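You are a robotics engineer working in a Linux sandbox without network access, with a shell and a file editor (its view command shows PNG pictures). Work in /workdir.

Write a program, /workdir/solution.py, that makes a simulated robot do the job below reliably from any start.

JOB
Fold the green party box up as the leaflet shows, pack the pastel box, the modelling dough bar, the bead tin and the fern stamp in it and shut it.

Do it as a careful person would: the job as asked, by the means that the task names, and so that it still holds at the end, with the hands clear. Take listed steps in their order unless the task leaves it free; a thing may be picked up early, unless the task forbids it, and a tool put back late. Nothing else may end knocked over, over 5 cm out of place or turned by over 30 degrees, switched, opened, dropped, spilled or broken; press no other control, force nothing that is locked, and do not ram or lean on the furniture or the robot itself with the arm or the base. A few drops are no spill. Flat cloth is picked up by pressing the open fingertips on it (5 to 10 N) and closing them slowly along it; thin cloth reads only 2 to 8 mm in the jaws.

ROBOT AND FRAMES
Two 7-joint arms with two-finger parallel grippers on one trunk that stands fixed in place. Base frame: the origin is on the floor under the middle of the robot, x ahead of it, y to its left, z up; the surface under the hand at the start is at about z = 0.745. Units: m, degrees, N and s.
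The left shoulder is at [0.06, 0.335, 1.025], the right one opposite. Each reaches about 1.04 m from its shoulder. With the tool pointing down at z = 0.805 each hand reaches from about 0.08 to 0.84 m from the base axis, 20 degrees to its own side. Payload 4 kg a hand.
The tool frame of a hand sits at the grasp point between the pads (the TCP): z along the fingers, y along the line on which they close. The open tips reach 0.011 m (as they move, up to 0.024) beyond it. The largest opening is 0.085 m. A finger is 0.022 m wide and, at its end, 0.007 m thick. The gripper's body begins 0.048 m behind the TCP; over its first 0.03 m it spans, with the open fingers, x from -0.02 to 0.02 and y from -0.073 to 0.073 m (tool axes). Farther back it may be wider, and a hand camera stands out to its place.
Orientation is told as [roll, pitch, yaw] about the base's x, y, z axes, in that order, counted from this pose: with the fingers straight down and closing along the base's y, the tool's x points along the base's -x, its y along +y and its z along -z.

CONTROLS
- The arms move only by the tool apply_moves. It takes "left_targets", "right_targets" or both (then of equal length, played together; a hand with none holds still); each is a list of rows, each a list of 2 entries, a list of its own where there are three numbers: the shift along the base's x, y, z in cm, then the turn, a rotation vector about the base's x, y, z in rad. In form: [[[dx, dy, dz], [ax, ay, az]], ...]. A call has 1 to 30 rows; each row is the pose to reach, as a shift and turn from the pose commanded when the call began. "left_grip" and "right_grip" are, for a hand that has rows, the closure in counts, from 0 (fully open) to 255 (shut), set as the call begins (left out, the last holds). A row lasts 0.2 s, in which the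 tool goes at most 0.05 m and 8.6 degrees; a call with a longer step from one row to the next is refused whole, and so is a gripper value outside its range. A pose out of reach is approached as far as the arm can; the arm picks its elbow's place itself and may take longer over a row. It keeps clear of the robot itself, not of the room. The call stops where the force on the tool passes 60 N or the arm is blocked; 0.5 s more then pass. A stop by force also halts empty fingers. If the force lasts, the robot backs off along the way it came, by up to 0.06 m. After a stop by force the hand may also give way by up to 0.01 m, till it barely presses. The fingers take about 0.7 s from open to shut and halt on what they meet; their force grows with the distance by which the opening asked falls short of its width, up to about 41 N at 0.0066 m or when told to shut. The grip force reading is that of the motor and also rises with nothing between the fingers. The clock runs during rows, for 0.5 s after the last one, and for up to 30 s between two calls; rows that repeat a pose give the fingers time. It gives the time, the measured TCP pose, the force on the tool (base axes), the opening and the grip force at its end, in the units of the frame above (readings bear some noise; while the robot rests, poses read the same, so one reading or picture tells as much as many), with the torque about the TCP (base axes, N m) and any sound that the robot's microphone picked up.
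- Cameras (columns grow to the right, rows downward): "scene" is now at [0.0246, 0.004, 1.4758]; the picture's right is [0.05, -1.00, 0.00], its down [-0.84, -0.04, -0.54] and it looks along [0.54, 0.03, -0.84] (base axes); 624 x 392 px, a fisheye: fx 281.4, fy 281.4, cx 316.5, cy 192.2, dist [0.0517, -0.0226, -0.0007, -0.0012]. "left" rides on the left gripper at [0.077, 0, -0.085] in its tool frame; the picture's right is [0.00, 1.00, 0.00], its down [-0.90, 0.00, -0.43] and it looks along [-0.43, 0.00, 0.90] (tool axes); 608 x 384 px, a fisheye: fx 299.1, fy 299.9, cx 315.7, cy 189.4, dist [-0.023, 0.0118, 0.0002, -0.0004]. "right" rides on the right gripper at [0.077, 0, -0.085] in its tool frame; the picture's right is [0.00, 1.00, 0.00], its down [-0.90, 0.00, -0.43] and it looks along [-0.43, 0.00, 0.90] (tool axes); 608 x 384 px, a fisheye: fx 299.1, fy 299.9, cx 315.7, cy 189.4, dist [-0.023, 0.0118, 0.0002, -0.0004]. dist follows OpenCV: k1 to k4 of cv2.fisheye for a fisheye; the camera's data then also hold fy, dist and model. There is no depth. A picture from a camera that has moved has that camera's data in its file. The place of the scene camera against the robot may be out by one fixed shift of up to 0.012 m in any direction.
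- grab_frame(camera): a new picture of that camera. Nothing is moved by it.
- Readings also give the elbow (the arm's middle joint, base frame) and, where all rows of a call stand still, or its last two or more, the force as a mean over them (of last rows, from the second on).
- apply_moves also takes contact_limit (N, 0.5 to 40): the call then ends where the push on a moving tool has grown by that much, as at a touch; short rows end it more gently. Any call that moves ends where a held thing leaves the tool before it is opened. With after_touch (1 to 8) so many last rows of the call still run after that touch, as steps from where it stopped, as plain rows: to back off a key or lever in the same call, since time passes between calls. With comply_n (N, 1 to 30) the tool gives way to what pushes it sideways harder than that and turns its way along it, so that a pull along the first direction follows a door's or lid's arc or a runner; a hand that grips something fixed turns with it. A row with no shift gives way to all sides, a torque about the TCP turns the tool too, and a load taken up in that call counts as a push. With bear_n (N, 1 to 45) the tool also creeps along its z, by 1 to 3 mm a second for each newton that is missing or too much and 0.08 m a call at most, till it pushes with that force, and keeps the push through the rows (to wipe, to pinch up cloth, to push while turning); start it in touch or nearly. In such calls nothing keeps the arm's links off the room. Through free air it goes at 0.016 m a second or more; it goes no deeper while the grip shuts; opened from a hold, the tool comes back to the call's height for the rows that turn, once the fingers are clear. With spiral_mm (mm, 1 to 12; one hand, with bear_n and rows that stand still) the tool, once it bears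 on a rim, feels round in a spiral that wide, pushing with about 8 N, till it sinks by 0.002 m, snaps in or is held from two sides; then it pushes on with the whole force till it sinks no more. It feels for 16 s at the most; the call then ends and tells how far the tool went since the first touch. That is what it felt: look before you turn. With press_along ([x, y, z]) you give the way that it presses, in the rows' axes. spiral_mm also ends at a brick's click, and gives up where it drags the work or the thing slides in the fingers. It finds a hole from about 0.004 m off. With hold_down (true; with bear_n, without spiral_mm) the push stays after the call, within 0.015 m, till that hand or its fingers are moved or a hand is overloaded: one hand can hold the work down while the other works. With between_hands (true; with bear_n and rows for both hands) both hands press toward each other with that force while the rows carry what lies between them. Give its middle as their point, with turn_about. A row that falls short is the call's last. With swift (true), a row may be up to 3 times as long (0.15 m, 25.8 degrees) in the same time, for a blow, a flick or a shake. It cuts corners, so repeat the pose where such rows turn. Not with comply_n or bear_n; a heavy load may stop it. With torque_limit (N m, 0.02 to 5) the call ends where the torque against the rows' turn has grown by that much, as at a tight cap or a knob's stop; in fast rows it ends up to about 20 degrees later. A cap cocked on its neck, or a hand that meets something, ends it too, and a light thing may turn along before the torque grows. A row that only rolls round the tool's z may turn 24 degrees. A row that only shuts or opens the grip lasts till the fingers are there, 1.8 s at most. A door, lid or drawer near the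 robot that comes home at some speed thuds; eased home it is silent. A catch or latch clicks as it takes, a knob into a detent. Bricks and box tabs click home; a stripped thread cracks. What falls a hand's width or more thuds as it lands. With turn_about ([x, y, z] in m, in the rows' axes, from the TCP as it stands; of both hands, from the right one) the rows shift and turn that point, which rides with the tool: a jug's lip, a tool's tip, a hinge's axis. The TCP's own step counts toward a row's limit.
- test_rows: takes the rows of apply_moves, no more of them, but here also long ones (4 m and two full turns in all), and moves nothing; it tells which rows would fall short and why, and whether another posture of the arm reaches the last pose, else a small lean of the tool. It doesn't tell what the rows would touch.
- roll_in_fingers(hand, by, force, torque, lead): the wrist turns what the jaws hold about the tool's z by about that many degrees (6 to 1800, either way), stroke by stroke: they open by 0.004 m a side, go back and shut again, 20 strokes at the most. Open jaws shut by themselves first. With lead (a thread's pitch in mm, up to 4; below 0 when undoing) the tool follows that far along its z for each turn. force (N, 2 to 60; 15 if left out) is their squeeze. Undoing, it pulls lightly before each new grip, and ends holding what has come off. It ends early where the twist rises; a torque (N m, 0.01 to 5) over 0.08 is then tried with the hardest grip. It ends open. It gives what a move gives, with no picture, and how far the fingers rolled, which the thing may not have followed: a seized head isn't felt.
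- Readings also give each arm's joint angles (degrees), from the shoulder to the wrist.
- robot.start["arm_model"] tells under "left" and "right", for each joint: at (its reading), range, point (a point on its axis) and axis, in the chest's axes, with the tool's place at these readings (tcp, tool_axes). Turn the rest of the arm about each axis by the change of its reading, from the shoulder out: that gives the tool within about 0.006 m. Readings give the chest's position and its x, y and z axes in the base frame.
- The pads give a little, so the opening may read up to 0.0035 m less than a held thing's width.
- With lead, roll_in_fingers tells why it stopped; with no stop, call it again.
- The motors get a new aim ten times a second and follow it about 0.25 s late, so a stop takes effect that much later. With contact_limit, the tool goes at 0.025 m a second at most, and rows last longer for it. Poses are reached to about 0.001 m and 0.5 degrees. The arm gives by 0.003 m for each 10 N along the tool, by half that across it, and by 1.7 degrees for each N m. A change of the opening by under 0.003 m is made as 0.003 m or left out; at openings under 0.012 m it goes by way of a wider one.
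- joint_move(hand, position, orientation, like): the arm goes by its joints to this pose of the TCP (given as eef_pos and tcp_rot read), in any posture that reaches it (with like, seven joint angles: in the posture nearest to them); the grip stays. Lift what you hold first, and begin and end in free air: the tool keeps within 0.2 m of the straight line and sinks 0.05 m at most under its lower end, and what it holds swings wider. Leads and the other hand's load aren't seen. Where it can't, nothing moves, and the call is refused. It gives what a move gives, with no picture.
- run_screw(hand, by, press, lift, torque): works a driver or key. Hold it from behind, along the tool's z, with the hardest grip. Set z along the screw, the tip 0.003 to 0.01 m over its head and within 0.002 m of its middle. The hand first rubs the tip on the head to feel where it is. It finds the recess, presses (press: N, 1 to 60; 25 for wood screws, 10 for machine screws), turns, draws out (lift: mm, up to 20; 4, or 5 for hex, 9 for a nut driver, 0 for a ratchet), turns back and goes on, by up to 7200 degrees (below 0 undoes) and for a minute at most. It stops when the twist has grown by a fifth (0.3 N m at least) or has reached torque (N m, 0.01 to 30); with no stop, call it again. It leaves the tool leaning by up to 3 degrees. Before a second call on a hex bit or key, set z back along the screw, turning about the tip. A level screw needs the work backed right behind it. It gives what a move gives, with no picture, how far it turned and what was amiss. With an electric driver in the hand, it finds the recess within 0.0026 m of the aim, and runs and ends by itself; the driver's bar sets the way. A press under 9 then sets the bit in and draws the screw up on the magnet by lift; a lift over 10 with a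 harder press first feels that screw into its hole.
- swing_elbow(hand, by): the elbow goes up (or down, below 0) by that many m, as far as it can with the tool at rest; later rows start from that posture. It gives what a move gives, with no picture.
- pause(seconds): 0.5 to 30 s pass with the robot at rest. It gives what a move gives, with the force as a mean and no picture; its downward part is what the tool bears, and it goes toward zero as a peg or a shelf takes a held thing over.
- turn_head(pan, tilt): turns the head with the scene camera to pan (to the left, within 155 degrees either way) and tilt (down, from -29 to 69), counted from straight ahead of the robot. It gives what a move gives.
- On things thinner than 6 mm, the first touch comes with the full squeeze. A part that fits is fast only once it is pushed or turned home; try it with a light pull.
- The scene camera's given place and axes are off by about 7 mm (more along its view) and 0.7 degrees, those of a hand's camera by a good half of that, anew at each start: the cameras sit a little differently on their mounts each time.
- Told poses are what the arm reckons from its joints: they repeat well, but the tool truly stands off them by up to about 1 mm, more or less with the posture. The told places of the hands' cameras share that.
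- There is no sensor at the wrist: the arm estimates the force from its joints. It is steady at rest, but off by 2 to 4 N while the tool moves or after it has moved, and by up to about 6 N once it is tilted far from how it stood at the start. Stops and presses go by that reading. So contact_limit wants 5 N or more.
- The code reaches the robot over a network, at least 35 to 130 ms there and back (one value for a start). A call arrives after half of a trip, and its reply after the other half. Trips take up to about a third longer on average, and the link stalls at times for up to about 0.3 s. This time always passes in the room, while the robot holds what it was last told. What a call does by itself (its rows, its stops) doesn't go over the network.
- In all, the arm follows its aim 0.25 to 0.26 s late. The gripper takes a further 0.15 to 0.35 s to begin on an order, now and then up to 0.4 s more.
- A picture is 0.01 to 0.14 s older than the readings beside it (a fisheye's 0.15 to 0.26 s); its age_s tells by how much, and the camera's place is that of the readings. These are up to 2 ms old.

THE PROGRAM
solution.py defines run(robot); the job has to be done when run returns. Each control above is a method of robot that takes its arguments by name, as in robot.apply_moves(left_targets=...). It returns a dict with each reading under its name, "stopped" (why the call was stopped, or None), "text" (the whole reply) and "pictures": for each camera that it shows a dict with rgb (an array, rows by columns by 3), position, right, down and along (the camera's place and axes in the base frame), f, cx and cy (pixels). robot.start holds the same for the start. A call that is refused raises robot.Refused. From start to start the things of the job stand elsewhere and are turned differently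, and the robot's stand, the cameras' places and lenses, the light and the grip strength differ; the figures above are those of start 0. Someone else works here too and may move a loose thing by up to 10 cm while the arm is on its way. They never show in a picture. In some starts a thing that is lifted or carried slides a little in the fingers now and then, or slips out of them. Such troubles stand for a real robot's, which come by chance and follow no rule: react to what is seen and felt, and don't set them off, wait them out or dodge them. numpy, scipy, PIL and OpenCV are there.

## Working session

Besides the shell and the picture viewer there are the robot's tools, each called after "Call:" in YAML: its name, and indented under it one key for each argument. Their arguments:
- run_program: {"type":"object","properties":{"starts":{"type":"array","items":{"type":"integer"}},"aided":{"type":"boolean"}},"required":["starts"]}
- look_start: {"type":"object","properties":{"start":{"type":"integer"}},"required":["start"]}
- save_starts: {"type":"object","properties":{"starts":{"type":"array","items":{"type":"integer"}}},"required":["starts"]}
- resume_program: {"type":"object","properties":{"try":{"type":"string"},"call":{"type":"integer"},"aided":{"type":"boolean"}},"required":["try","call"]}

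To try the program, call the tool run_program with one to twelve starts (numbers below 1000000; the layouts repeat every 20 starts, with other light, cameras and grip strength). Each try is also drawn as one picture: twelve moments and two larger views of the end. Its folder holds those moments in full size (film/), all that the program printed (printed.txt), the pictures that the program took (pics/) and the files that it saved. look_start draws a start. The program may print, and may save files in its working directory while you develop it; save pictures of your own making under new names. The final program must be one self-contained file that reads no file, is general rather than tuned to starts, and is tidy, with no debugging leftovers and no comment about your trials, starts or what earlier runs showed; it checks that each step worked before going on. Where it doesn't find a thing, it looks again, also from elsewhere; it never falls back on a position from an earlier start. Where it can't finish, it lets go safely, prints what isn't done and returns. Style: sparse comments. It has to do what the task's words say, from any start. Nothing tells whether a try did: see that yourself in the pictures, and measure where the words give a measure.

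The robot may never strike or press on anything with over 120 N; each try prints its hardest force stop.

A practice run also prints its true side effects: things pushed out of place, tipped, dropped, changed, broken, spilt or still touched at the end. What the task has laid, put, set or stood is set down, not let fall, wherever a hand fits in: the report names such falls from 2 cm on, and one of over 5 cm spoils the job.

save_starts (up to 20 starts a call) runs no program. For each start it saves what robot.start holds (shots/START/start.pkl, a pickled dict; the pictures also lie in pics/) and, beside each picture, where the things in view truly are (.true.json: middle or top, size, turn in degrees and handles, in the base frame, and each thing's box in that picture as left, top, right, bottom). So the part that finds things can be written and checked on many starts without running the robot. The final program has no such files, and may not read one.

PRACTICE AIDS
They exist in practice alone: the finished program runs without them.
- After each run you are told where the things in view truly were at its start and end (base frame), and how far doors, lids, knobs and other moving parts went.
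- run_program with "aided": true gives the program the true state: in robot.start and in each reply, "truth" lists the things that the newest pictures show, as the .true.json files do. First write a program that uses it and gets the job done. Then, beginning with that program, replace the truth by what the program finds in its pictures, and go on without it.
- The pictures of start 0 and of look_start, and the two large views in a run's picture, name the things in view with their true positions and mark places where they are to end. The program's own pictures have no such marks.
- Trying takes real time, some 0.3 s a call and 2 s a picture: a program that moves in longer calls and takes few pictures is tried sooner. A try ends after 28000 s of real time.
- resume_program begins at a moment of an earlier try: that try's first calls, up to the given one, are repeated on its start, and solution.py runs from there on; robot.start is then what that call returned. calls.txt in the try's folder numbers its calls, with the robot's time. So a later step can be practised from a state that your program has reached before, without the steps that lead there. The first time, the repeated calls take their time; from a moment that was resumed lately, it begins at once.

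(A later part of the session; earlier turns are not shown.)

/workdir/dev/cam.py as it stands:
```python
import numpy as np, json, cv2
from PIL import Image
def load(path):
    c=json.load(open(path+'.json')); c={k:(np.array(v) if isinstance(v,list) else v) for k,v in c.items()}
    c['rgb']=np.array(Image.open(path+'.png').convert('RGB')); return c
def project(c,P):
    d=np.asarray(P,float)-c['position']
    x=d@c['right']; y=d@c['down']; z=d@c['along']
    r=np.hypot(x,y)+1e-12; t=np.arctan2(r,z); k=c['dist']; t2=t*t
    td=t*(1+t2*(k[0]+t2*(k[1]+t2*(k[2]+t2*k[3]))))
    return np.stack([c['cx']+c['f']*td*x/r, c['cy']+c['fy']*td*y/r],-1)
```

View /workdir/pics/a.png

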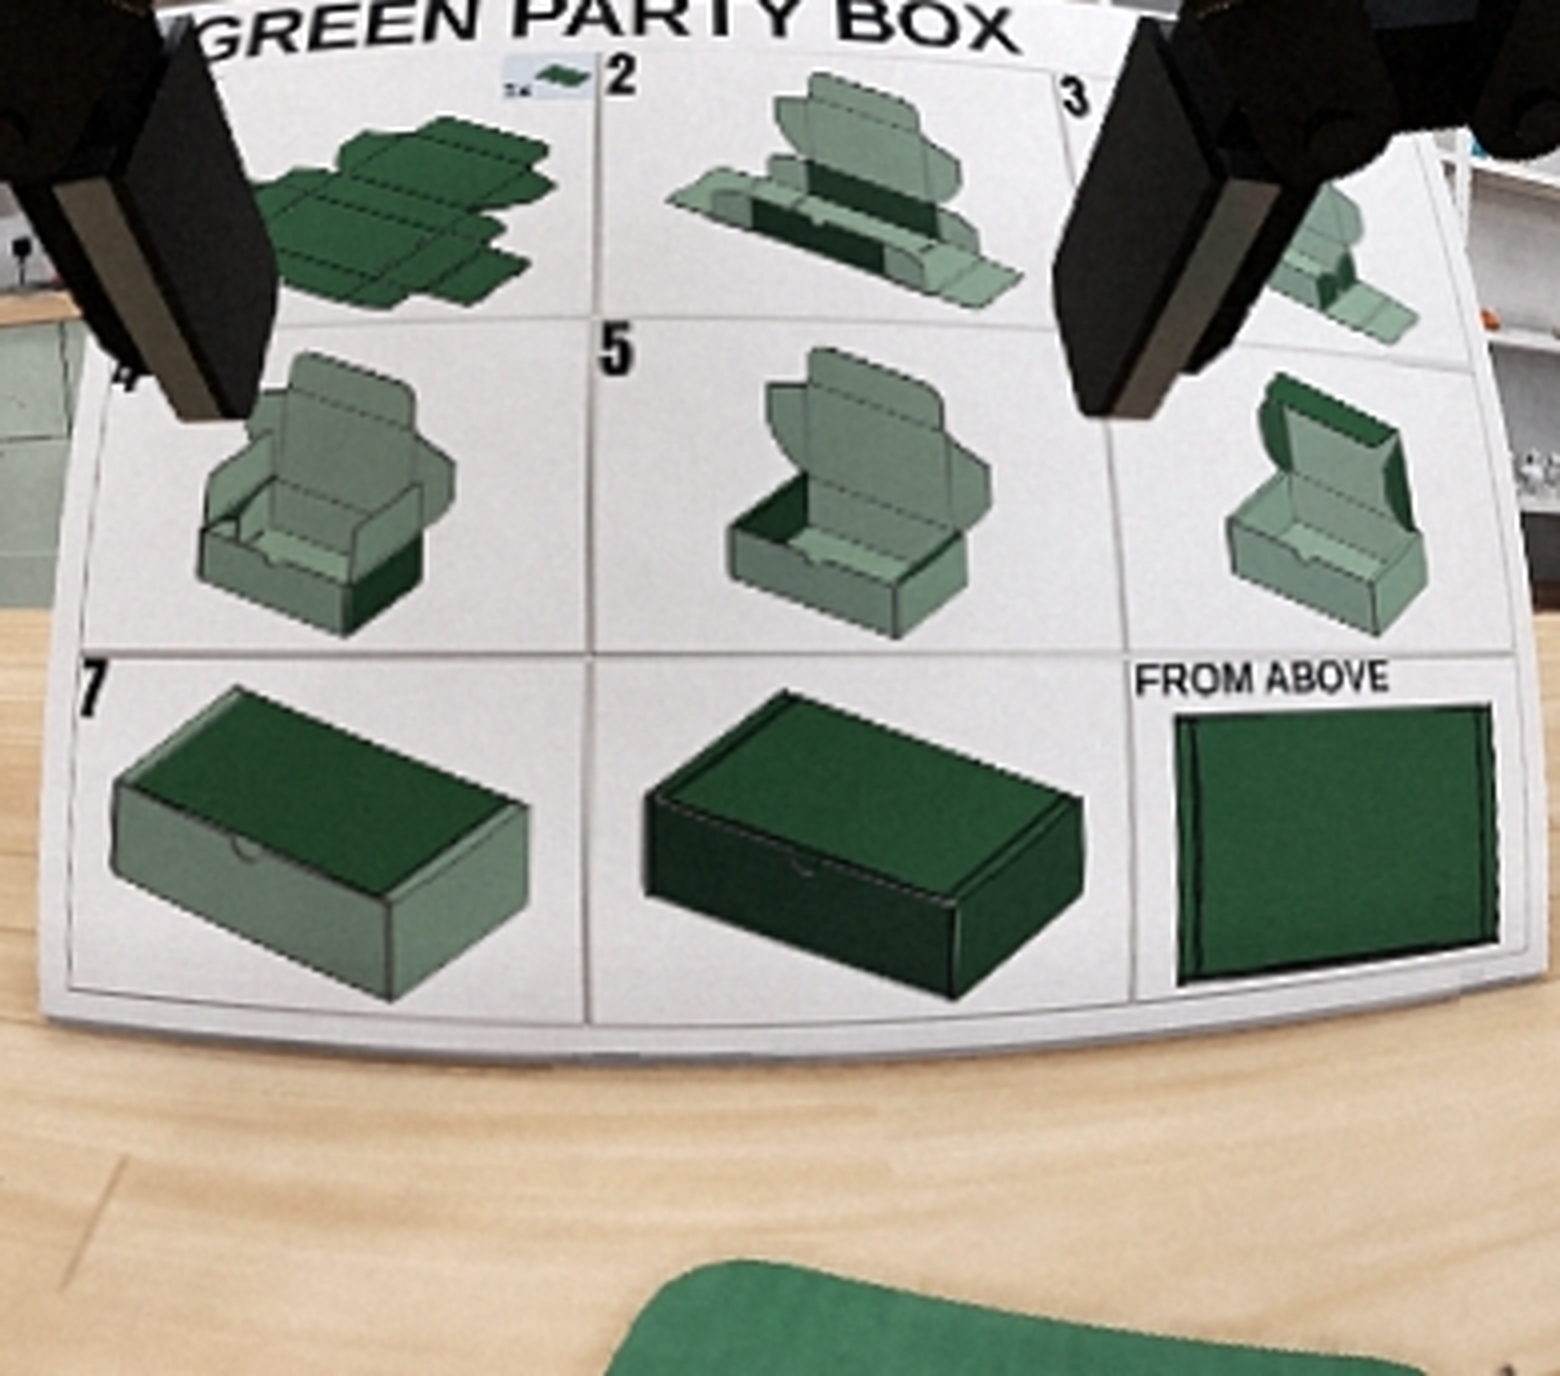

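View /workdir/pics/b.png

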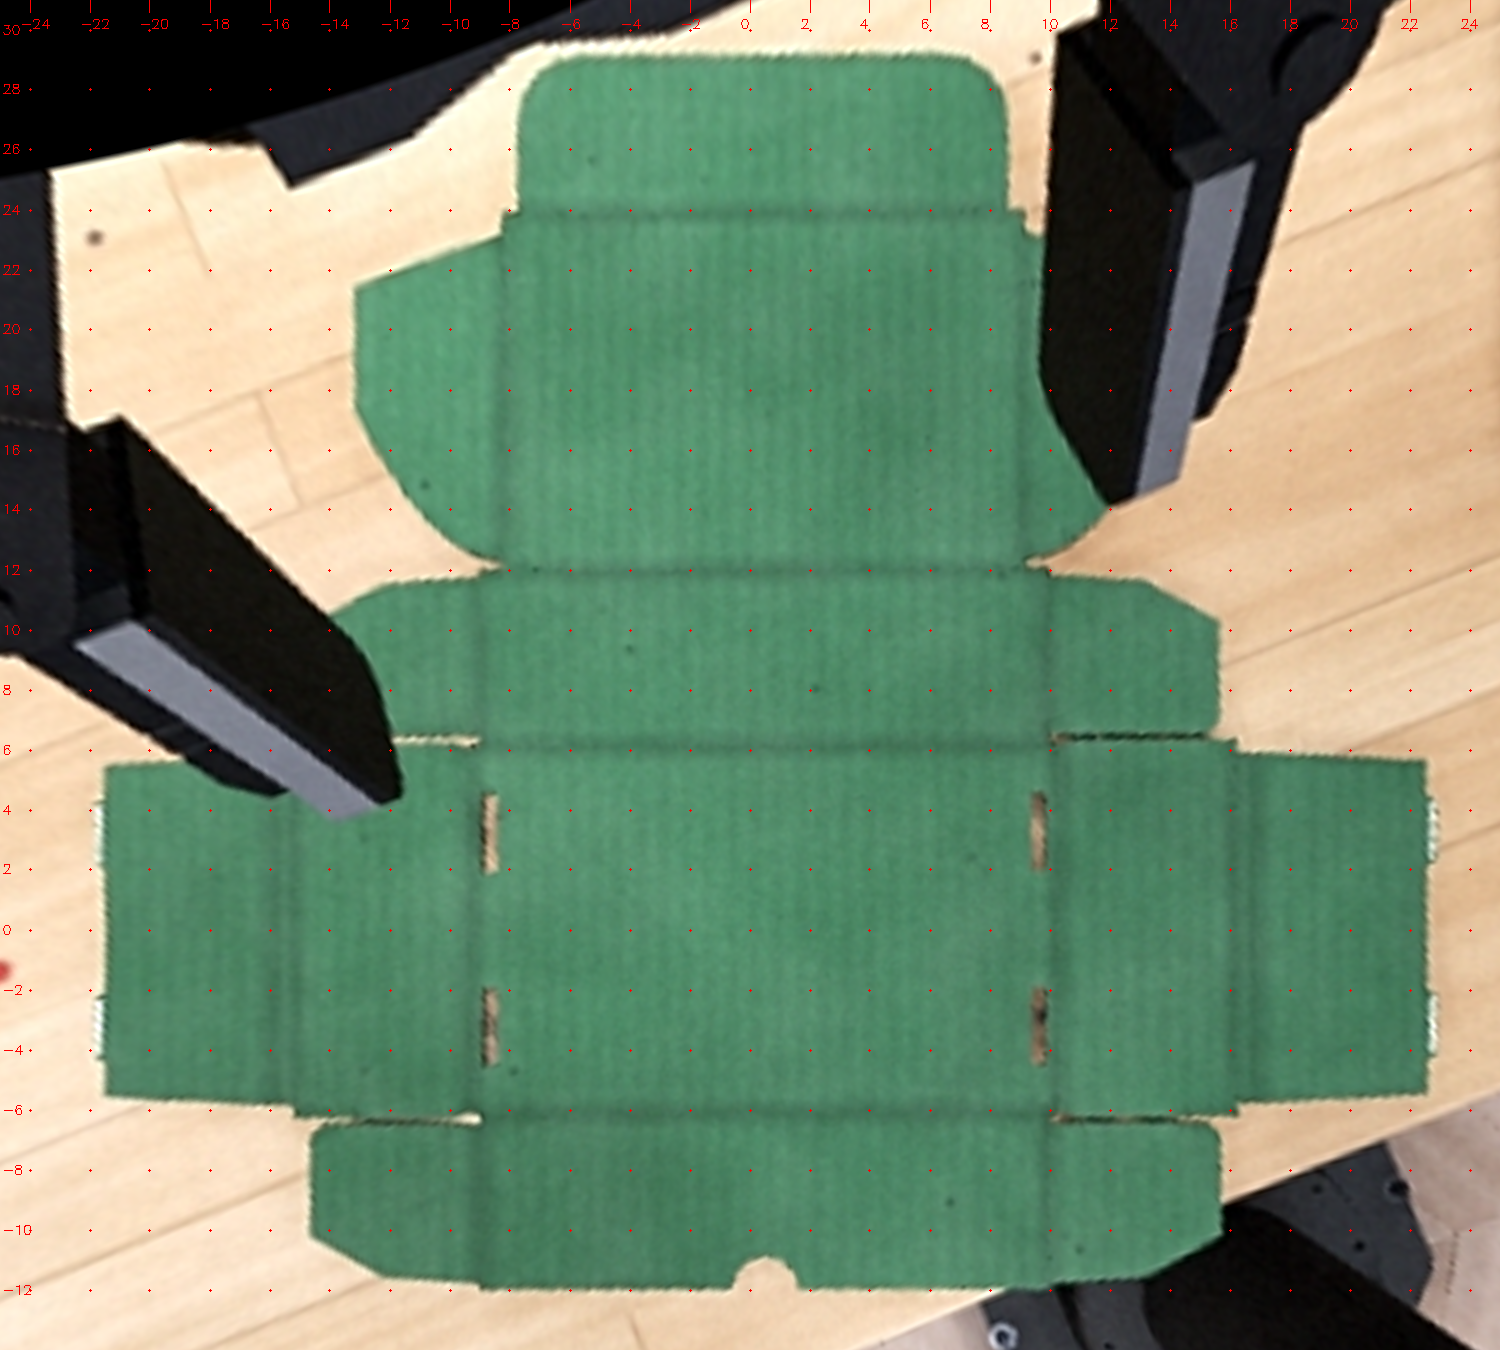

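```bash
cd /workdir
cat > dev/lab.py <<'EOF'
import numpy as np, json, pickle, time
from scipy.spatial.transform import Rotation as Rot
np.set_printoptions(precision=4, suppress=True, linewidth=200)
R0 = np.diag([-1.0, 1.0, -1.0])
def rpy(r,p,y): return Rot.from_euler('xyz',[r,p,y],degrees=True).as_matrix()@R0
def rot(axis,deg): return Rot.from_rotvec(np.array(axis,float)/np.linalg.norm(axis)*np.radians(deg)).as_matrix()
class Bot:
    def __init__(s, robot):
        s.r=robot; s.last=robot.start
        s.cmd={h:s.pose(h) for h in('left','right')}
    def pose(s,h):
        return np.array(s.last[h+'_eef_pos']), rpy(*s.last[h+'_tcp_rot'])
    def dense(s,h,way,step):
        out=[]; p0,Ra=s.cmd[h]
        for p,R in way:
            p=np.array(p,float)
            rv=Rot.from_matrix(R@Ra.T).as_rotvec()
            n=int(max(1,np.ceil(np.linalg.norm(p-p0)/step),np.ceil(np.degrees(np.linalg.norm(rv))/8)))
            out+=[(p0+(p-p0)*k/n,Rot.from_rotvec(rv*k/n).as_matrix()@Ra) for k in range(1,n+1)]
            p0,Ra=p,R
        return out
    def path(s,h,way,grip=None,step=0.04,**kw):
        pts=s.dense(h,way,step)
        while pts:
            part,pts=pts[:20],pts[20:]
            p0,Ra=s.cmd[h]
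            rows=[[list((p-p0)*100),list(Rot.from_matrix(R@Ra.T).as_rotvec())] for p,R in part]
            a={h+'_targets':rows}
            if grip is not None: a[h+'_grip']=grip
            s.last=s.r.apply_moves(**a,**kw)
            s.cmd[h]=part[-1] if not (s.last['stopped'] or 'bear_n' in kw) else s.pose(h)
            if s.last['stopped']: break
        return s.last
    def go(s,h,p,R=None,**kw):
        return s.path(h,[(p,s.cmd[h][1] if R is None else R)],**kw)
    def jump(s,h,p,R,**kw):
        e=Rot.from_matrix(R@R0).as_euler('xyz',degrees=True)
        s.last=s.r.joint_move(hand=h,position=[float(x) for x in p],orientation=[float(x) for x in e],**kw)
        s.cmd[h]=s.pose(h)
        return s.go(h,p,R)
    def say(s,h,tag=''):
        L=s.last
        extra=[l for l in L['text'].split('\n') if not l.startswith(('left','right','chest','head','clock'))]
        print(tag,h,'p',L[h+'_eef_pos'],'r',L[h+'_tcp_rot'],'F',L[h+'_force'],'w',L[h+'_width'],'q',L[h+'_joint angles'],'stop',L['stopped'],extra)
    def truth(s,cam='scene',tag=''):
        r=s.r.grab_frame(camera=cam)
        T={t['name'].replace('green party box','').strip():t for t in r['truth']}
        print(tag,'|',T['']['centre'] if '' in T else '',T['']['yaw'] if '' in T else '',T['']['tilt'] if '' in T else '',{k:t['now'] for k,t in T.items() if 'now' in t})
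        return T
class Frame:
    def __init__(s,t):
        y=np.radians(t['yaw']); s.R=rot([0,0,1],t['yaw']); s.o=np.array(t['centre'][:2]+[0.745]); s.yaw=t['yaw']
    def p(s,u,v,z): return s.o+s.R@np.array([u,v,z])/1000
    def d(s,u,v,z): return s.R@np.array([u,v,z],float)
    def inv(s,p): return (np.array(p)-s.o)@s.R*1000
EOF
cat dev/lab.py > solution.py; cat >> solution.py <<'EOF'
def run(robot):
    b=Bot(robot)
    # gripper portraits
    b.go('left',[0.45,0.08,0.86],rpy(0,0,0),grip=255); b.say('left'); print(b.last.keys())
    R=rpy(70,0,0)@rot([0,0,1],90)
    b.jump('right',[0.45,-0.10,0.86],R); b.say('right')
    robot.grab_frame(camera='right')
    b.go('left',[0.45,0.08,0.86],rpy(0,0,90)); b.say('left')
    robot.grab_frame(camera='right')
    b.go('left',[0.45,0.08,0.86],rpy(0,0,90),grip=128); b.say('left')
    robot.grab_frame(camera='right')
    b.go('left',[0.45,0.08,0.86],rpy(0,0,90),grip=0); b.say('left')
    robot.grab_frame(camera='right')
    b.go('right',[0.45,-0.2,0.95])
    b.go('left',[0.45,-0.06,0.79],rpy(0,0,90),grip=255)
    b.go('left',[0.45,-0.06,0.755],contact_limit=5,step=0.003); b.say('left')
    b.last=robot.pause(seconds=0.5); b.say('left')
    b.go('left',[0.45,-0.06,0.79])
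EOF
```

```text
(no output)
```

Call:
run_program:
  starts: [19]
  aided: true

```text
start 19: the program ran to its end; ended at 21 s after 15 calls; force stops 0; side effects: none; picture: runs/003_start19/film.png
truly, at the start (base frame, m): green party box middle [0.453, 0.192, 0.746], turned -84.0 degrees; pastel box middle [0.511, -0.138, 0.762], turned -13.0 degrees; green party box inside top [0.457, 0.193, 0.748], turned -84.0 degrees; modelling dough bar middle [0.599, -0.16, 0.763], turned -20.0 degrees; bead tin middle [0.483, -0.226, 0.762], turned -21.0 degrees; fern stamp middle [0.572, -0.252, 0.763], turned -10.0 degrees; green party box right back ear middle [0.555, 0.08, 0.746], turned to 0.0 degrees (shut 90.0, open 0.0); green party box back wall middle [0.543, 0.202, 0.746], turned to -0.0 degrees (shut 90.0, open 0.0); green party box right outer wall middle [0.467, 0.065, 0.746], turned to 0.0 degrees (shut 90.0, open 0.0); green party box right wall top middle [0.471, 0.032, 0.746], turned to 0.0 degrees (shut 90.0, open 0.0); green party box right lid wing middle [0.645, 0.104, 0.746], turned to 0.0 degrees (shut 90.0, open 0.0); green party box lid middle [0.632, 0.212, 0.746], turned to -0.0 degrees (shut 90.0, open 0.0); green party box right inner wall middle [0.474, 0.0, 0.746], turned to 0.0 degrees (shut 90.0, open 0.0); green party box right front ear middle [0.377, 0.061, 0.746], turned to -0.0 degrees (shut 90.0, open 0.0); green party box front wall middle [0.363, 0.182, 0.746], turned to 0.0 degrees (shut 90.0, open 0.0); green party box left back ear middle [0.528, 0.324, 0.746], turned to 0.0 degrees (shut 90.0, open 0.0)
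truly, at the end (base frame, m): green party box middle [0.453, 0.192, 0.746], turned -84.0 degrees; pastel box middle [0.511, -0.138, 0.762], turned -13.0 degrees; green party box inside top [0.457, 0.193, 0.748], turned -84.0 degrees; modelling dough bar middle [0.599, -0.16, 0.763], turned -20.0 degrees; bead tin middle [0.483, -0.226, 0.762], turned -21.0 degrees; fern stamp middle [0.572, -0.252, 0.763], turned -10.0 degrees; green party box right inner wall middle [0.474, 0.0, 0.746], turned to 0.0 degrees (shut 90.0, open 0.0); green party box right wall top middle [0.471, 0.032, 0.746], turned to 0.0 degrees (shut 90.0, open 0.0); green party box right outer wall middle [0.467, 0.065, 0.746], turned to 0.0 degrees (shut 90.0, open 0.0); green party box right front ear middle [0.377, 0.061, 0.746], turned to -0.0 degrees (shut 90.0, open 0.0); party favours board middle [0.537, -0.202, 0.749], turned -16.0 degrees; green party box right back ear middle [0.555, 0.08, 0.746], turned to 0.0 degrees (shut 90.0, open 0.0); green party box right lid wing middle [0.645, 0.104, 0.746], turned to 0.0 degrees (shut 90.0, open 0.0); green party box front wall middle [0.363, 0.182, 0.746], turned to 0.0 degrees (shut 90.0, open 0.0); green party box back wall middle [0.543, 0.202, 0.746], turned to -0.0 degrees (shut 90.0, open 0.0); green party box lid middle [0.632, 0.212, 0.746], turned to -0.0 degrees (shut 90.0, open 0.0)
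truly, parts that move: green party box right back ear turns from 90 (shut) to 0 (open) degrees: 0 at the start, 0 to 0 on the way, 0 at the end; green party box back wall turns from 90 (shut) to 0 (open) degrees: -0 at the start, -0 to -0 on the way, -0 at the end; green party box right outer wall turns from 90 (shut) to 0 (open) degrees: 0 at the start, 0 to 0 on the way, 0 at the end; green party box right wall top turns from 90 (shut) to 0 (open) degrees: 0 at the start, 0 to 0 on the way, 0 at the end; green party box right lid wing turns from 90 (shut) to 0 (open) degrees: 0 at the start, 0 to 0 on the way, 0 at the end; green party box lid turns from 90 (shut) to 0 (open) degrees: -0 at the start, -0 to -0 on the way, -0 at the end; green party box right inner wall turns from 90 (shut) to 0 (open) degrees: 0 at the start, 0 to 0 on the way, 0 at the end; green party box right front ear turns from 90 (shut) to 0 (open) degrees: -0 at the start, -0 to -0 on the way, -0 at the end
 left p [0.4495, 0.0801, 0.8599] r [0.2, 0.2, 0.0] F [1.8, -0.5, 1.4] w 0.0 q [14.1, 36.5, -28.4, 97.8, 21.3, 51.4, 128.6] stop None []
dict_keys(['stopped', 'text', 'clock', 'left_eef_pos', 'left_tcp_rot', 'left_force', 'left_wrist_torque', 'left_width', 'left_finger_force', 'left_joint angles', 'left_elbow', 'right_eef_pos', 'right_tcp_rot', 'right_force', 'right_wrist_torque', 'right_width', 'right_finger_force', 'right_joint angles', 'right_elbow', "left joints allow a turn about the tool's z of", 'chest position', 'chest axes', 'head pan, tilt', 'truth', 'pictures'])
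 right p [0.4498, -0.1, 0.8601] r [0.0, 69.9, -89.9] F [1.3, 1.5, 1.4] w 0.0853 q [-47.5, 77.9, -62.2, 114.7, -17.3, 25.4, 118.5] stop None []
 left p [0.4501, 0.0804, 0.8597] r [0.1, -0.1, 90.3] F [0.1, 0.5, -0.8] w 0.0 q [29.7, 33.1, -4.1, 98.5, 3.0, 48.7, 54.6] stop None []
 left p [0.45, 0.0802, 0.8598] r [0.1, -0.1, 90.1] F [0.1, 0.2, -0.6] w 0.0424 q [29.7, 33.1, -4.2, 98.5, 3.0, 48.6, 54.7] stop None []
 left p [0.45, 0.0803, 0.8598] r [0.1, -0.1, 90.1] F [0.1, 0.2, -0.7] w 0.0853 q [29.7, 33.1, -4.2, 98.5, 3.0, 48.6, 54.7] stop None []
 left p [0.4502, -0.0597, 0.7689] r [0.0, -0.1, 89.9] F [-0.4, -1.1, 2.0] w 0.0 q [43.3, 50.3, -2.7, 83.1, 2.9, 46.7, 43.1] stop stopped in row 10 (left hand): the force on the tool changed by as much as was asked; the commanded pose now lies on the row's line, as far along as the tool got ["stopped in row 10 (left hand): the force on the tool changed by as much as was asked; the commanded pose now lies on the row's line, as far along as the tool got"]
 left p [0.4503, -0.0599, 0.7689] r [0.0, -0.1, 89.9] F [-0.2, -1.5, 1.2] w 0.0 q [43.4, 50.3, -2.6, 83.1, 2.9, 46.7, 43.1] stop None []
```

```bash
cd /workdir; ls runs/003_start19/pics | grep png; cat > dev/grip.py <<'EOF'
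import sys,glob; sys.path.insert(0,'dev')
from cam import *
fs=sorted(f[:-4] for f in glob.glob('runs/003_start19/pics/*_right.png'))[1:]
s=3500
a,z=np.meshgrid(np.arange(-0.11,0.09,1/s),np.arange(0.17,-0.035,-1/s))
ims=[]
for f in fs:
    c=load(f)
    P=np.array([0.45,0.08,0.86])+a[...,None]*np.array([1,0,0])+z[...,None]*np.array([0,0,1])
    px=project(c,P).astype(np.float32)
    im=cv2.remap(c['rgb'],px[...,0],px[...,1],cv2.INTER_CUBIC)
    im=(255*(im/255.)**0.6).astype(np.uint8)
    for k in range(-10,9):
        x=int((k/100+0.11)*s); cv2.putText(im,str(k),(x-8,12),0,0.4,(255,0,0),1)
        for j in range(-3,17):
            y=int((0.17-j/100)*s); cv2.circle(im,(x,y),1,(255,0,0),-1); cv2.putText(im,str(j),(2,y+4),0,0.4,(255,0,0),1)
    ims.append(im)
Image.fromarray(np.vstack([np.hstack(ims[:2]),np.hstack(ims[2:4])])).save('pics/a.png')
EOF
python3 dev/grip.py
```

```text
000_left.png
000_right.png
000_scene.png
005_right.png
007_right.png
010_right.png
012_right.png
```

View /workdir/pics/a.png

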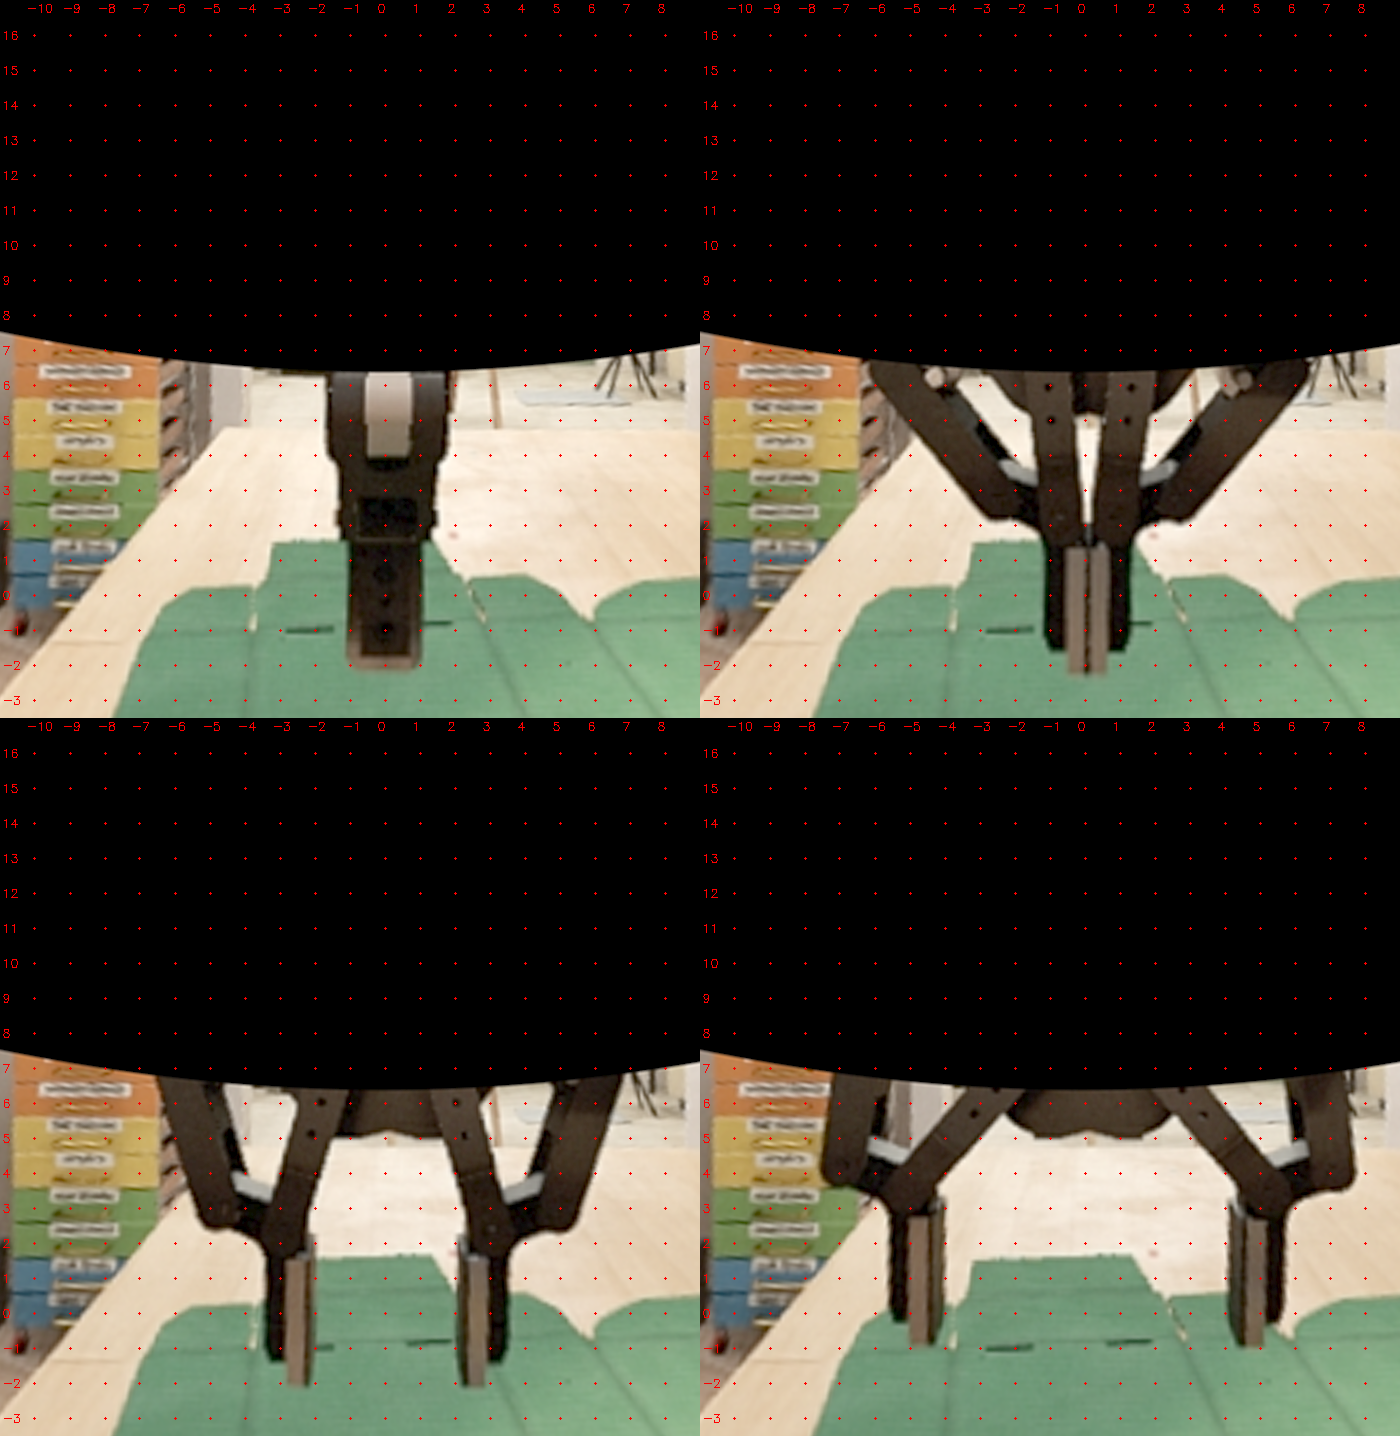

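```bash
cd /workdir; cat >> dev/lab.py <<'EOF'
TIP=0.024
def tcp(tip,R,x=0,y=0): return np.array(tip)-R@np.array([x,y,TIP])
EOF
cat dev/lab.py > solution.py; cat >> solution.py <<'EOF'
def run(robot):
    b=Bot(robot)
    F=Frame(robot.start['truth'][0])
    Rb=rot([0,0,1],F.yaw+90)
    Rr=Rb@rpy(20,0,0)
    b.go('right',tcp(F.p(65,30,60),Rr),Rr,grip=255)
    b.go('right',tcp(F.p(65,30,8),Rr),Rr)
    b.go('right',tcp(F.p(65,30,8),Rr),Rr,bear_n=15,hold_down=True); b.say('right')
    Rl=Rb@rpy(-10,0,0)
    Rl=Rb@rpy(0,0,0)
    b.go('left',tcp(F.p(-45,-125,60),Rl,-0.011),Rl,grip=255)
    b.go('left',tcp(F.p(-45,-125,8),Rl,-0.011),Rl)
    b.go('left',tcp(F.p(-45,-125,-2),Rl,-0.011),Rl,contact_limit=5,step=0.002); b.say('left')
    b.go('left',tcp(F.p(-45,-125,0.5),Rl,-0.011),Rl); b.say('left')
    b.go('left',tcp(F.p(-45,-116,0.5),Rl,-0.011),Rl,contact_limit=5,step=0.001); b.say('left')
    e=F.inv(b.pose('left')[0]); print(e+[0,11,-24]); b.truth()
    r=-61.5-(e[1]+11)-0.3
    def at(a): return tcp(F.p(-45,-61.5-r*np.cos(np.radians(a)),0.5+r*np.sin(np.radians(a))),Rl,-0.011),Rl
    b.path('left',[at(a) for a in range(2,16,2)]); b.say('left'); b.truth()
    b.path('left',[at(a) for a in range(16,46,3)]); b.say('left'); b.truth()
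    b.go('left',tcp(F.p(-45,-61.5-1.5,40),Rl,-0.011),Rl,step=0.005); b.say('left'); b.truth()
    b.go('left',tcp(F.p(-45,-125,40),Rl,-0.011),Rl,step=0.01); b.say('left'); b.truth()
    robot.pause(seconds=5); b.truth()
    b.go('left',tcp(F.p(-45,-125,30),Rl,-0.011),Rl)
    b.go('left',tcp(F.p(-45,-45,35),Rl,-0.011),Rl,step=0.005); b.say('left'); b.truth()
    b.go('left',tcp(F.p(-45,-125,35),Rl,-0.011),Rl,step=0.01); b.say('left'); b.truth()
    b.go('left',tcp(F.p(-45,-30,30),Rl,-0.011),Rl,step=0.005,contact_limit=10); b.say('left'); b.truth()
    b.go('left',tcp(F.p(-45,-125,35),Rl,-0.011),Rl,step=0.01); b.say('left'); b.truth()
    robot.pause(seconds=10); b.truth()
EOF
```

```text
(no output)
```

Call:
run_program:
  starts: [19]
  aided: true

```text
start 19: the program ran to its end; ended at 56 s after 30 calls; force stops 0; side effects: none; picture: runs/004_start19/film.png
truly, at the start (base frame, m): green party box middle [0.453, 0.192, 0.746], turned -84.0 degrees; pastel box middle [0.511, -0.138, 0.762], turned -13.0 degrees; green party box inside top [0.457, 0.193, 0.748], turned -84.0 degrees; modelling dough bar middle [0.599, -0.16, 0.763], turned -20.0 degrees; bead tin middle [0.483, -0.226, 0.762], turned -21.0 degrees; fern stamp middle [0.572, -0.252, 0.763], turned -10.0 degrees; green party box right back ear middle [0.555, 0.08, 0.746], turned to 0.0 degrees (shut 90.0, open 0.0); green party box back wall middle [0.543, 0.202, 0.746], turned to -0.0 degrees (shut 90.0, open 0.0); green party box right outer wall middle [0.467, 0.065, 0.746], turned to 0.0 degrees (shut 90.0, open 0.0); green party box right wall top middle [0.471, 0.032, 0.746], turned to 0.0 degrees (shut 90.0, open 0.0); green party box right lid wing middle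 [0.645, 0.104, 0.746], turned to 0.0 degrees (shut 90.0, open 0.0); green party box lid middle [0.632, 0.212, 0.746], turned to -0.0 degrees (shut 90.0, open 0.0); green party box right inner wall middle [0.474, 0.0, 0.746], turned to 0.0 degrees (shut 90.0, open 0.0); green party box right front ear middle [0.377, 0.061, 0.746], turned to -0.0 degrees (shut 90.0, open 0.0); green party box front wall middle [0.363, 0.182, 0.746], turned to 0.0 degrees (shut 90.0, open 0.0); green party box left back ear middle [0.528, 0.324, 0.746], turned to 0.0 degrees (shut 90.0, open 0.0)
truly, at the end (base frame, m): green party box middle [0.458, 0.193, 0.747], turned -84.0 degrees; pastel box middle [0.511, -0.138, 0.762], turned -13.0 degrees; green party box inside top [0.462, 0.194, 0.748], turned -84.0 degrees; modelling dough bar middle [0.599, -0.16, 0.763], turned -20.0 degrees; bead tin middle [0.483, -0.226, 0.762], turned -21.0 degrees; fern stamp middle [0.572, -0.252, 0.763], turned -10.0 degrees; green party box right outer wall middle [0.472, 0.066, 0.747], turned to 0.0 degrees (shut 90.0, open 0.0); green party box right wall top middle [0.476, 0.033, 0.747], turned to -0.0 degrees (shut 90.0, open 0.0); green party box right back ear middle [0.561, 0.082, 0.747], turned to 0.0 degrees (shut 90.0, open 0.0); green party box front wall middle [0.368, 0.183, 0.747], turned to -0.0 degrees (shut 90.0, open 0.0); green party box right inner wall middle [0.48, 0.001, 0.747], turned to -0.0 degrees (shut 90.0, open 0.0); green party box left front ear middle [0.355, 0.305, 0.747], turned to 0.0 degrees (shut 90.0, open 0.0); green party box right front ear middle [0.383, 0.062, 0.747], turned to 0.0 degrees (shut 90.0, open 0.0); green party box back wall middle [0.549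, 0.203, 0.747], turned to 0.1 degrees (shut 90.0, open 0.0); green party box right lid wing middle [0.651, 0.105, 0.747], turned to 0.0 degrees (shut 90.0, open 0.0); green party box left outer wall middle [0.444, 0.32, 0.747], turned to 0.0 degrees (shut 90.0, open 0.0)
truly, parts that move: green party box right back ear turns from 90 (shut) to 0 (open) degrees: 0 at the start, 0 to 0 on the way, 0 at the end; green party box back wall turns from 90 (shut) to 0 (open) degrees: -0 at the start, -0 to 0.1 on the way, 0.1 at the end; green party box right outer wall turns from 90 (shut) to 0 (open) degrees: 0 at the start, 0 to 0 on the way, 0 at the end; green party box right wall top turns from 90 (shut) to 0 (open) degrees: 0 at the start, 0 to 0 on the way, -0 at the end; green party box right lid wing turns from 90 (shut) to 0 (open) degrees: 0 at the start, 0 to 0 on the way, 0 at the end; green party box lid turns from 90 (shut) to 0 (open) degrees: -0 at the start, -0 to -0 on the way, -0 at the end; green party box right inner wall turns from 90 (shut) to 0 (open) degrees: 0 at the start, 0 to 0 on the way, -0 at the end; green party box right front ear turns from 90 (shut) to 0 (open) degrees: -0 at the start, -0 to -0 on the way, 0 at the end
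1, -0.1, 5.9] F [1.2, -2.5, -0.8] w 0.0 q [3.3, 25.5, -24.9, 135.7, 27.5, 23.3, 122.5] stop None []
 | [0.458, 0.193, 0.747] -84.0 0 {'right outer wall': 0.0, 'right wall top': -0.0, 'right back ear': 0.0, 'front wall': -0.0, 'right inner wall': -0.0, 'left front ear': 0.0, 'right front ear': 0.0, 'back wall': 0.1, 'right lid wing': 0.0, 'left outer wall': 0.0}
 | [0.458, 0.193, 0.747] -84.0 0 {'right outer wall': 0.0, 'right wall top': -0.0, 'right back ear': 0.0, 'front wall': -0.0, 'right inner wall': -0.0, 'left front ear': 0.0, 'right front ear': 0.0, 'back wall': 0.1, 'right lid wing': 0.0, 'left outer wall': 0.0}
 left p [0.3933, 0.2315, 0.8033] r [0.0, 0.0, 5.9] F [-1.9, -0.8, -1.7] w 0.0 q [-2.3, 32.0, -25.3, 123.1, 26.7, 30.3, 131.1] stop None []
 | [0.458, 0.193, 0.747] -84.0 0 {'right outer wall': 0.0, 'right wall top': -0.0, 'front wall': -0.0, 'right back ear': 0.0, 'left front ear': 0.0, 'right inner wall': -0.0, 'right front ear': 0.0, 'left outer wall': 0.0, 'back wall': 0.1, 'left wall top': -0.0}
 left p [0.3132, 0.2229, 0.8036] r [0.1, -0.1, 5.9] F [-0.3, -0.7, -0.7] w 0.0 q [4.4, 26.2, -23.6, 136.0, 28.4, 22.1, 121.6] stop None []
 | [0.458, 0.193, 0.747] -84.0 0 {'right outer wall': 0.0, 'right wall top': -0.0, 'right back ear': 0.0, 'front wall': -0.0, 'right inner wall': -0.0, 'left front ear': 0.0, 'right front ear': 0.0, 'back wall': 0.1, 'right lid wing': 0.0, 'left outer wall': 0.0}
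 left p [0.4075, 0.2332, 0.7983] r [0.0, 0.1, 5.9] F [-1.7, -2.2, 1.6] w 0.0 q [-2.8, 33.7, -24.9, 120.9, 27.1, 30.9, 132.0] stop None []
 | [0.458, 0.193, 0.747] -84.0 0 {'right outer wall': 0.0, 'right wall top': -0.0, 'front wall': -0.0, 'right back ear': 0.0, 'left front ear': 0.0, 'right inner wall': -0.0, 'left outer wall': 0.0, 'right front ear': 0.0, 'back wall': 0.1, 'left wall top': -0.0}
 left p [0.3132, 0.223, 0.8034] r [0.1, -0.1, 5.9] F [1.8, -0.6, 1.3] w 0.0 q [4.3, 26.3, -23.7, 136.1, 28.6, 22.1, 121.5] stop None []
 | [0.458, 0.193, 0.747] -84.0 0 {'right outer wall': 0.0, 'right wall top': -0.0, 'right back ear': 0.0, 'front wall': -0.0, 'right inner wall': -0.0, 'left front ear': 0.0, 'right front ear': 0.0, 'back wall': 0.1, 'right lid wing': 0.0, 'left outer wall': 0.0}
 | [0.458, 0.193, 0.747] -84.0 0 {'right outer wall': 0.0, 'right wall top': -0.0, 'right back ear': 0.0, 'front wall': -0.0, 'right inner wall': -0.0, 'left front ear': 0.0, 'right front ear': 0.0, 'back wall': 0.1, 'right lid wing': 0.0, 'left outer wall': 0.0}
```

```bash
cd /workdir; cut -c1-200 runs/004_start19/printed.txt | head -12
```

```text
 right p [0.484, 0.0964, 0.7916] r [18.1, -0.1, 5.7] F [-0.6, -0.8, 1.2] w 0.0 q [11.5, 60.5, -50.5, 83.4, 40.8, 44.0, 118.4] stop None []
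 left p [0.3126, 0.2224, 0.7691] r [0.1, 0.0, 5.9] F [-0.3, -1.4, 2.9] w 0.0 q [12.6, 31.7, -13.6, 137.9, 32.7, 13.3, 117.9] stop stopped in row 6 (left hand): the force on the tool changed by as much
 left p [0.3137, 0.2225, 0.769] r [0.1, 0.0, 5.9] F [-1.7, -0.6, 2.9] w 0.0 q [12.3, 31.7, -13.7, 137.7, 32.7, 13.4, 118.0] stop None []
 left p [0.3218, 0.2241, 0.7691] r [0.1, 0.1, 5.9] F [-2.8, 0.3, -0.5] w 0.0 q [10.6, 32.2, -14.8, 136.4, 32.6, 14.7, 119.1] stop None []
[ -45.6383 -116.1259    0.1   ]
 | [0.457, 0.193, 0.747] -84.0 0 {'right outer wall': 0.0, 'front wall': -0.0, 'right wall top': -0.0, 'right back ear': 0.0, 'left front ear': 0.0, 'right inner wall': -0.0, 'right front ear': 0.0, '
 left p [0.3245, 0.2232, 0.7821] r [0.1, 0.0, 5.9] F [-0.9, -1.5, 0.0] w 0.0 q [7.8, 30.2, -18.3, 135.4, 30.8, 18.1, 120.8] stop None []
 | [0.458, 0.193, 0.747] -84.0 0 {'right outer wall': 0.0, 'front wall': -0.0, 'right wall top': -0.0, 'right back ear': 0.0, 'left front ear': 0.0, 'right inner wall': -0.0, 'right front ear': 0.0, '
 left p [0.3372, 0.2251, 0.8061] r [0.0, 0.0, 5.9] F [-1.1, -0.1, -0.9] w 0.0 q [1.8, 27.4, -24.4, 132.1, 26.9, 25.0, 125.7] stop None []
 | [0.458, 0.193, 0.747] -84.0 0 {'right outer wall': 0.0, 'right wall top': -0.0, 'front wall': -0.0, 'right back ear': 0.0, 'left front ear': 0.0, 'right inner wall': -0.0, 'right front ear': 0.0, '
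 left p [0.3749, 0.2293, 0.8084] r [0.1, 0.1, 5.9] F [-1.7, 0.8, 0.5] w 0.0 q [-1.8, 30.0, -25.8, 125.8, 26.4, 29.4, 129.8] stop None []
 | [0.458, 0.193, 0.747] -84.0 0 {'right outer wall': 0.0, 'right wall top': -0.0, 'front wall': -0.0, 'right back ear': 0.0, 'left front ear': 0.0, 'right inner wall': -0.0, 'right front ear': 0.0, '
```

```bash
cd /workdir; python3 - <<'EOF'
s=open('dev/lab.py').read()
s=s.replace("class Bot:\n    def __init__(s, robot):\n        s.r=robot;","LOG=open('log.txt','w')\ndef print(*a):\n    LOG.write(' '.join(str(x) for x in a)+'\\n'); LOG.flush()\nclass Bot:\n    def __init__(s, robot):\n        s.r=robot;")
s=s.replace("            if s.last['stopped']: break\n","            s.check(h,part[-1])\n            if s.last['stopped']: break\n")
s=s.replace("    def go(s,","""    def check(s,h,goal):
        p,R=s.pose(h); e=np.linalg.norm(p-goal[0])*1000; a=np.degrees(Rot.from_matrix(R@goal[1].T).magnitude())
        if e>2 or a>1.5 or s.last['stopped']: s.say(h,f'  !{e:.1f}mm {a:.1f}deg')
    def go(s,""")
s=s.replace("""        print(tag,h,'p',L[h+'_eef_pos'],'r',L[h+'_tcp_rot'],'F',L[h+'_force'],'w',L[h+'_width'],'q',L[h+'_joint angles'],'stop',L['stopped'],extra)""",
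"""        extra=[e.replace('the force on the tool changed by as much as was asked; the commanded pose now lies on the row\\'s line, as far along as the tool got','touch') for e in extra]
        F=getattr(s,'F',None); p,R=s.pose(h)
        print(tag,h,'tip',np.round(F.inv(p+R[:,2]*TIP),1) if F else p,'F',np.round(L[h+'_force']@F.R,1) if F else L[h+'_force'],'w',L[h+'_width'],'q',[round(q) for q in L[h+'_joint angles']],*extra)""")
s=s.replace("{k:t['now'] for k,t in T.items() if 'now' in t})","{k:t['now'] for k,t in T.items() if 'now' in t and abs(t['now'])>0.5})")
open('dev/lab.py','w').write(s)
EOF
cat dev/lab.py > solution.py; cat >> solution.py <<'EOF'
def run(robot):
    b=Bot(robot)
    b.F=F=Frame(robot.start['truth'][0])
    Rb=rot([0,0,1],F.yaw+90)
    Rl=Rb@rpy(0,0,0)
    b.go('left',tcp(F.p(-85,-125,100),Rl,-0.011),Rl,grip=255)
    Rr=Rb@rpy(20,0,0)
    b.go('right',tcp(F.p(65,30,60),Rr),Rr,grip=255); b.say('right')
    b.go('right',tcp(F.p(65,30,5),Rr),Rr); b.say('right')
    b.go('right',tcp(F.p(65,30,5),Rr),Rr,bear_n=15,hold_down=True); b.say('right')
    b.go('left',tcp(F.p(-45,-125,60),Rl,-0.011),Rl,grip=255)
    b.go('left',tcp(F.p(-45,-125,8),Rl,-0.011),Rl)
    b.go('left',tcp(F.p(-45,-125,-2),Rl,-0.011),Rl,contact_limit=5,step=0.002); b.say('left')
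    b.go('left',tcp(F.p(-45,-125,0.5),Rl,-0.011),Rl); b.say('left'); b.say('right')
    b.go('left',tcp(F.p(-45,-116,0.5),Rl,-0.011),Rl,contact_limit=5,step=0.001); b.say('left')
    e=F.inv(b.pose('left')[0]); print(e+[0,11,-24]); b.truth()
    r=-61.5-(e[1]+11)-0.3
    def at(a): return tcp(F.p(-45,-61.5-r*np.cos(np.radians(a)),0.5+r*np.sin(np.radians(a))),Rl,-0.011),Rl
    b.path('left',[at(a) for a in range(2,16,2)]); b.say('left'); b.truth()
    b.path('left',[at(a) for a in range(16,46,3)]); b.say('left'); b.truth()
    b.go('left',tcp(F.p(-45,-61.5-1.5,40),Rl,-0.011),Rl,step=0.005); b.say('left'); b.truth()
    b.go('left',tcp(F.p(-45,-125,40),Rl,-0.011),Rl,step=0.01); b.say('left'); b.truth()
    robot.pause(seconds=5); b.truth()
    b.go('left',tcp(F.p(-45,-125,30),Rl,-0.011),Rl)
    b.go('left',tcp(F.p(-45,-45,35),Rl,-0.011),Rl,step=0.005); b.say('left'); b.truth()
    b.go('left',tcp(F.p(-45,-125,35),Rl,-0.011),Rl,step=0.01); b.say('left'); b.truth()
    b.go('left',tcp(F.p(-45,-30,30),Rl,-0.011),Rl,step=0.005,contact_limit=10); b.say('left'); b.truth()
    b.go('left',tcp(F.p(-45,-125,35),Rl,-0.011),Rl,step=0.01); b.say('left'); b.truth()
    robot.pause(seconds=10); b.truth()
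EOF
cat > L <<'EOF'
#!/bin/bash
d=$(ls -d /workdir/runs/*/ | sort -V | tail -${1:-1} | head -1); echo $d; cut -c1-${2:-330} $d/log.txt
EOF
chmod +x L
```

```text
(no output)
```

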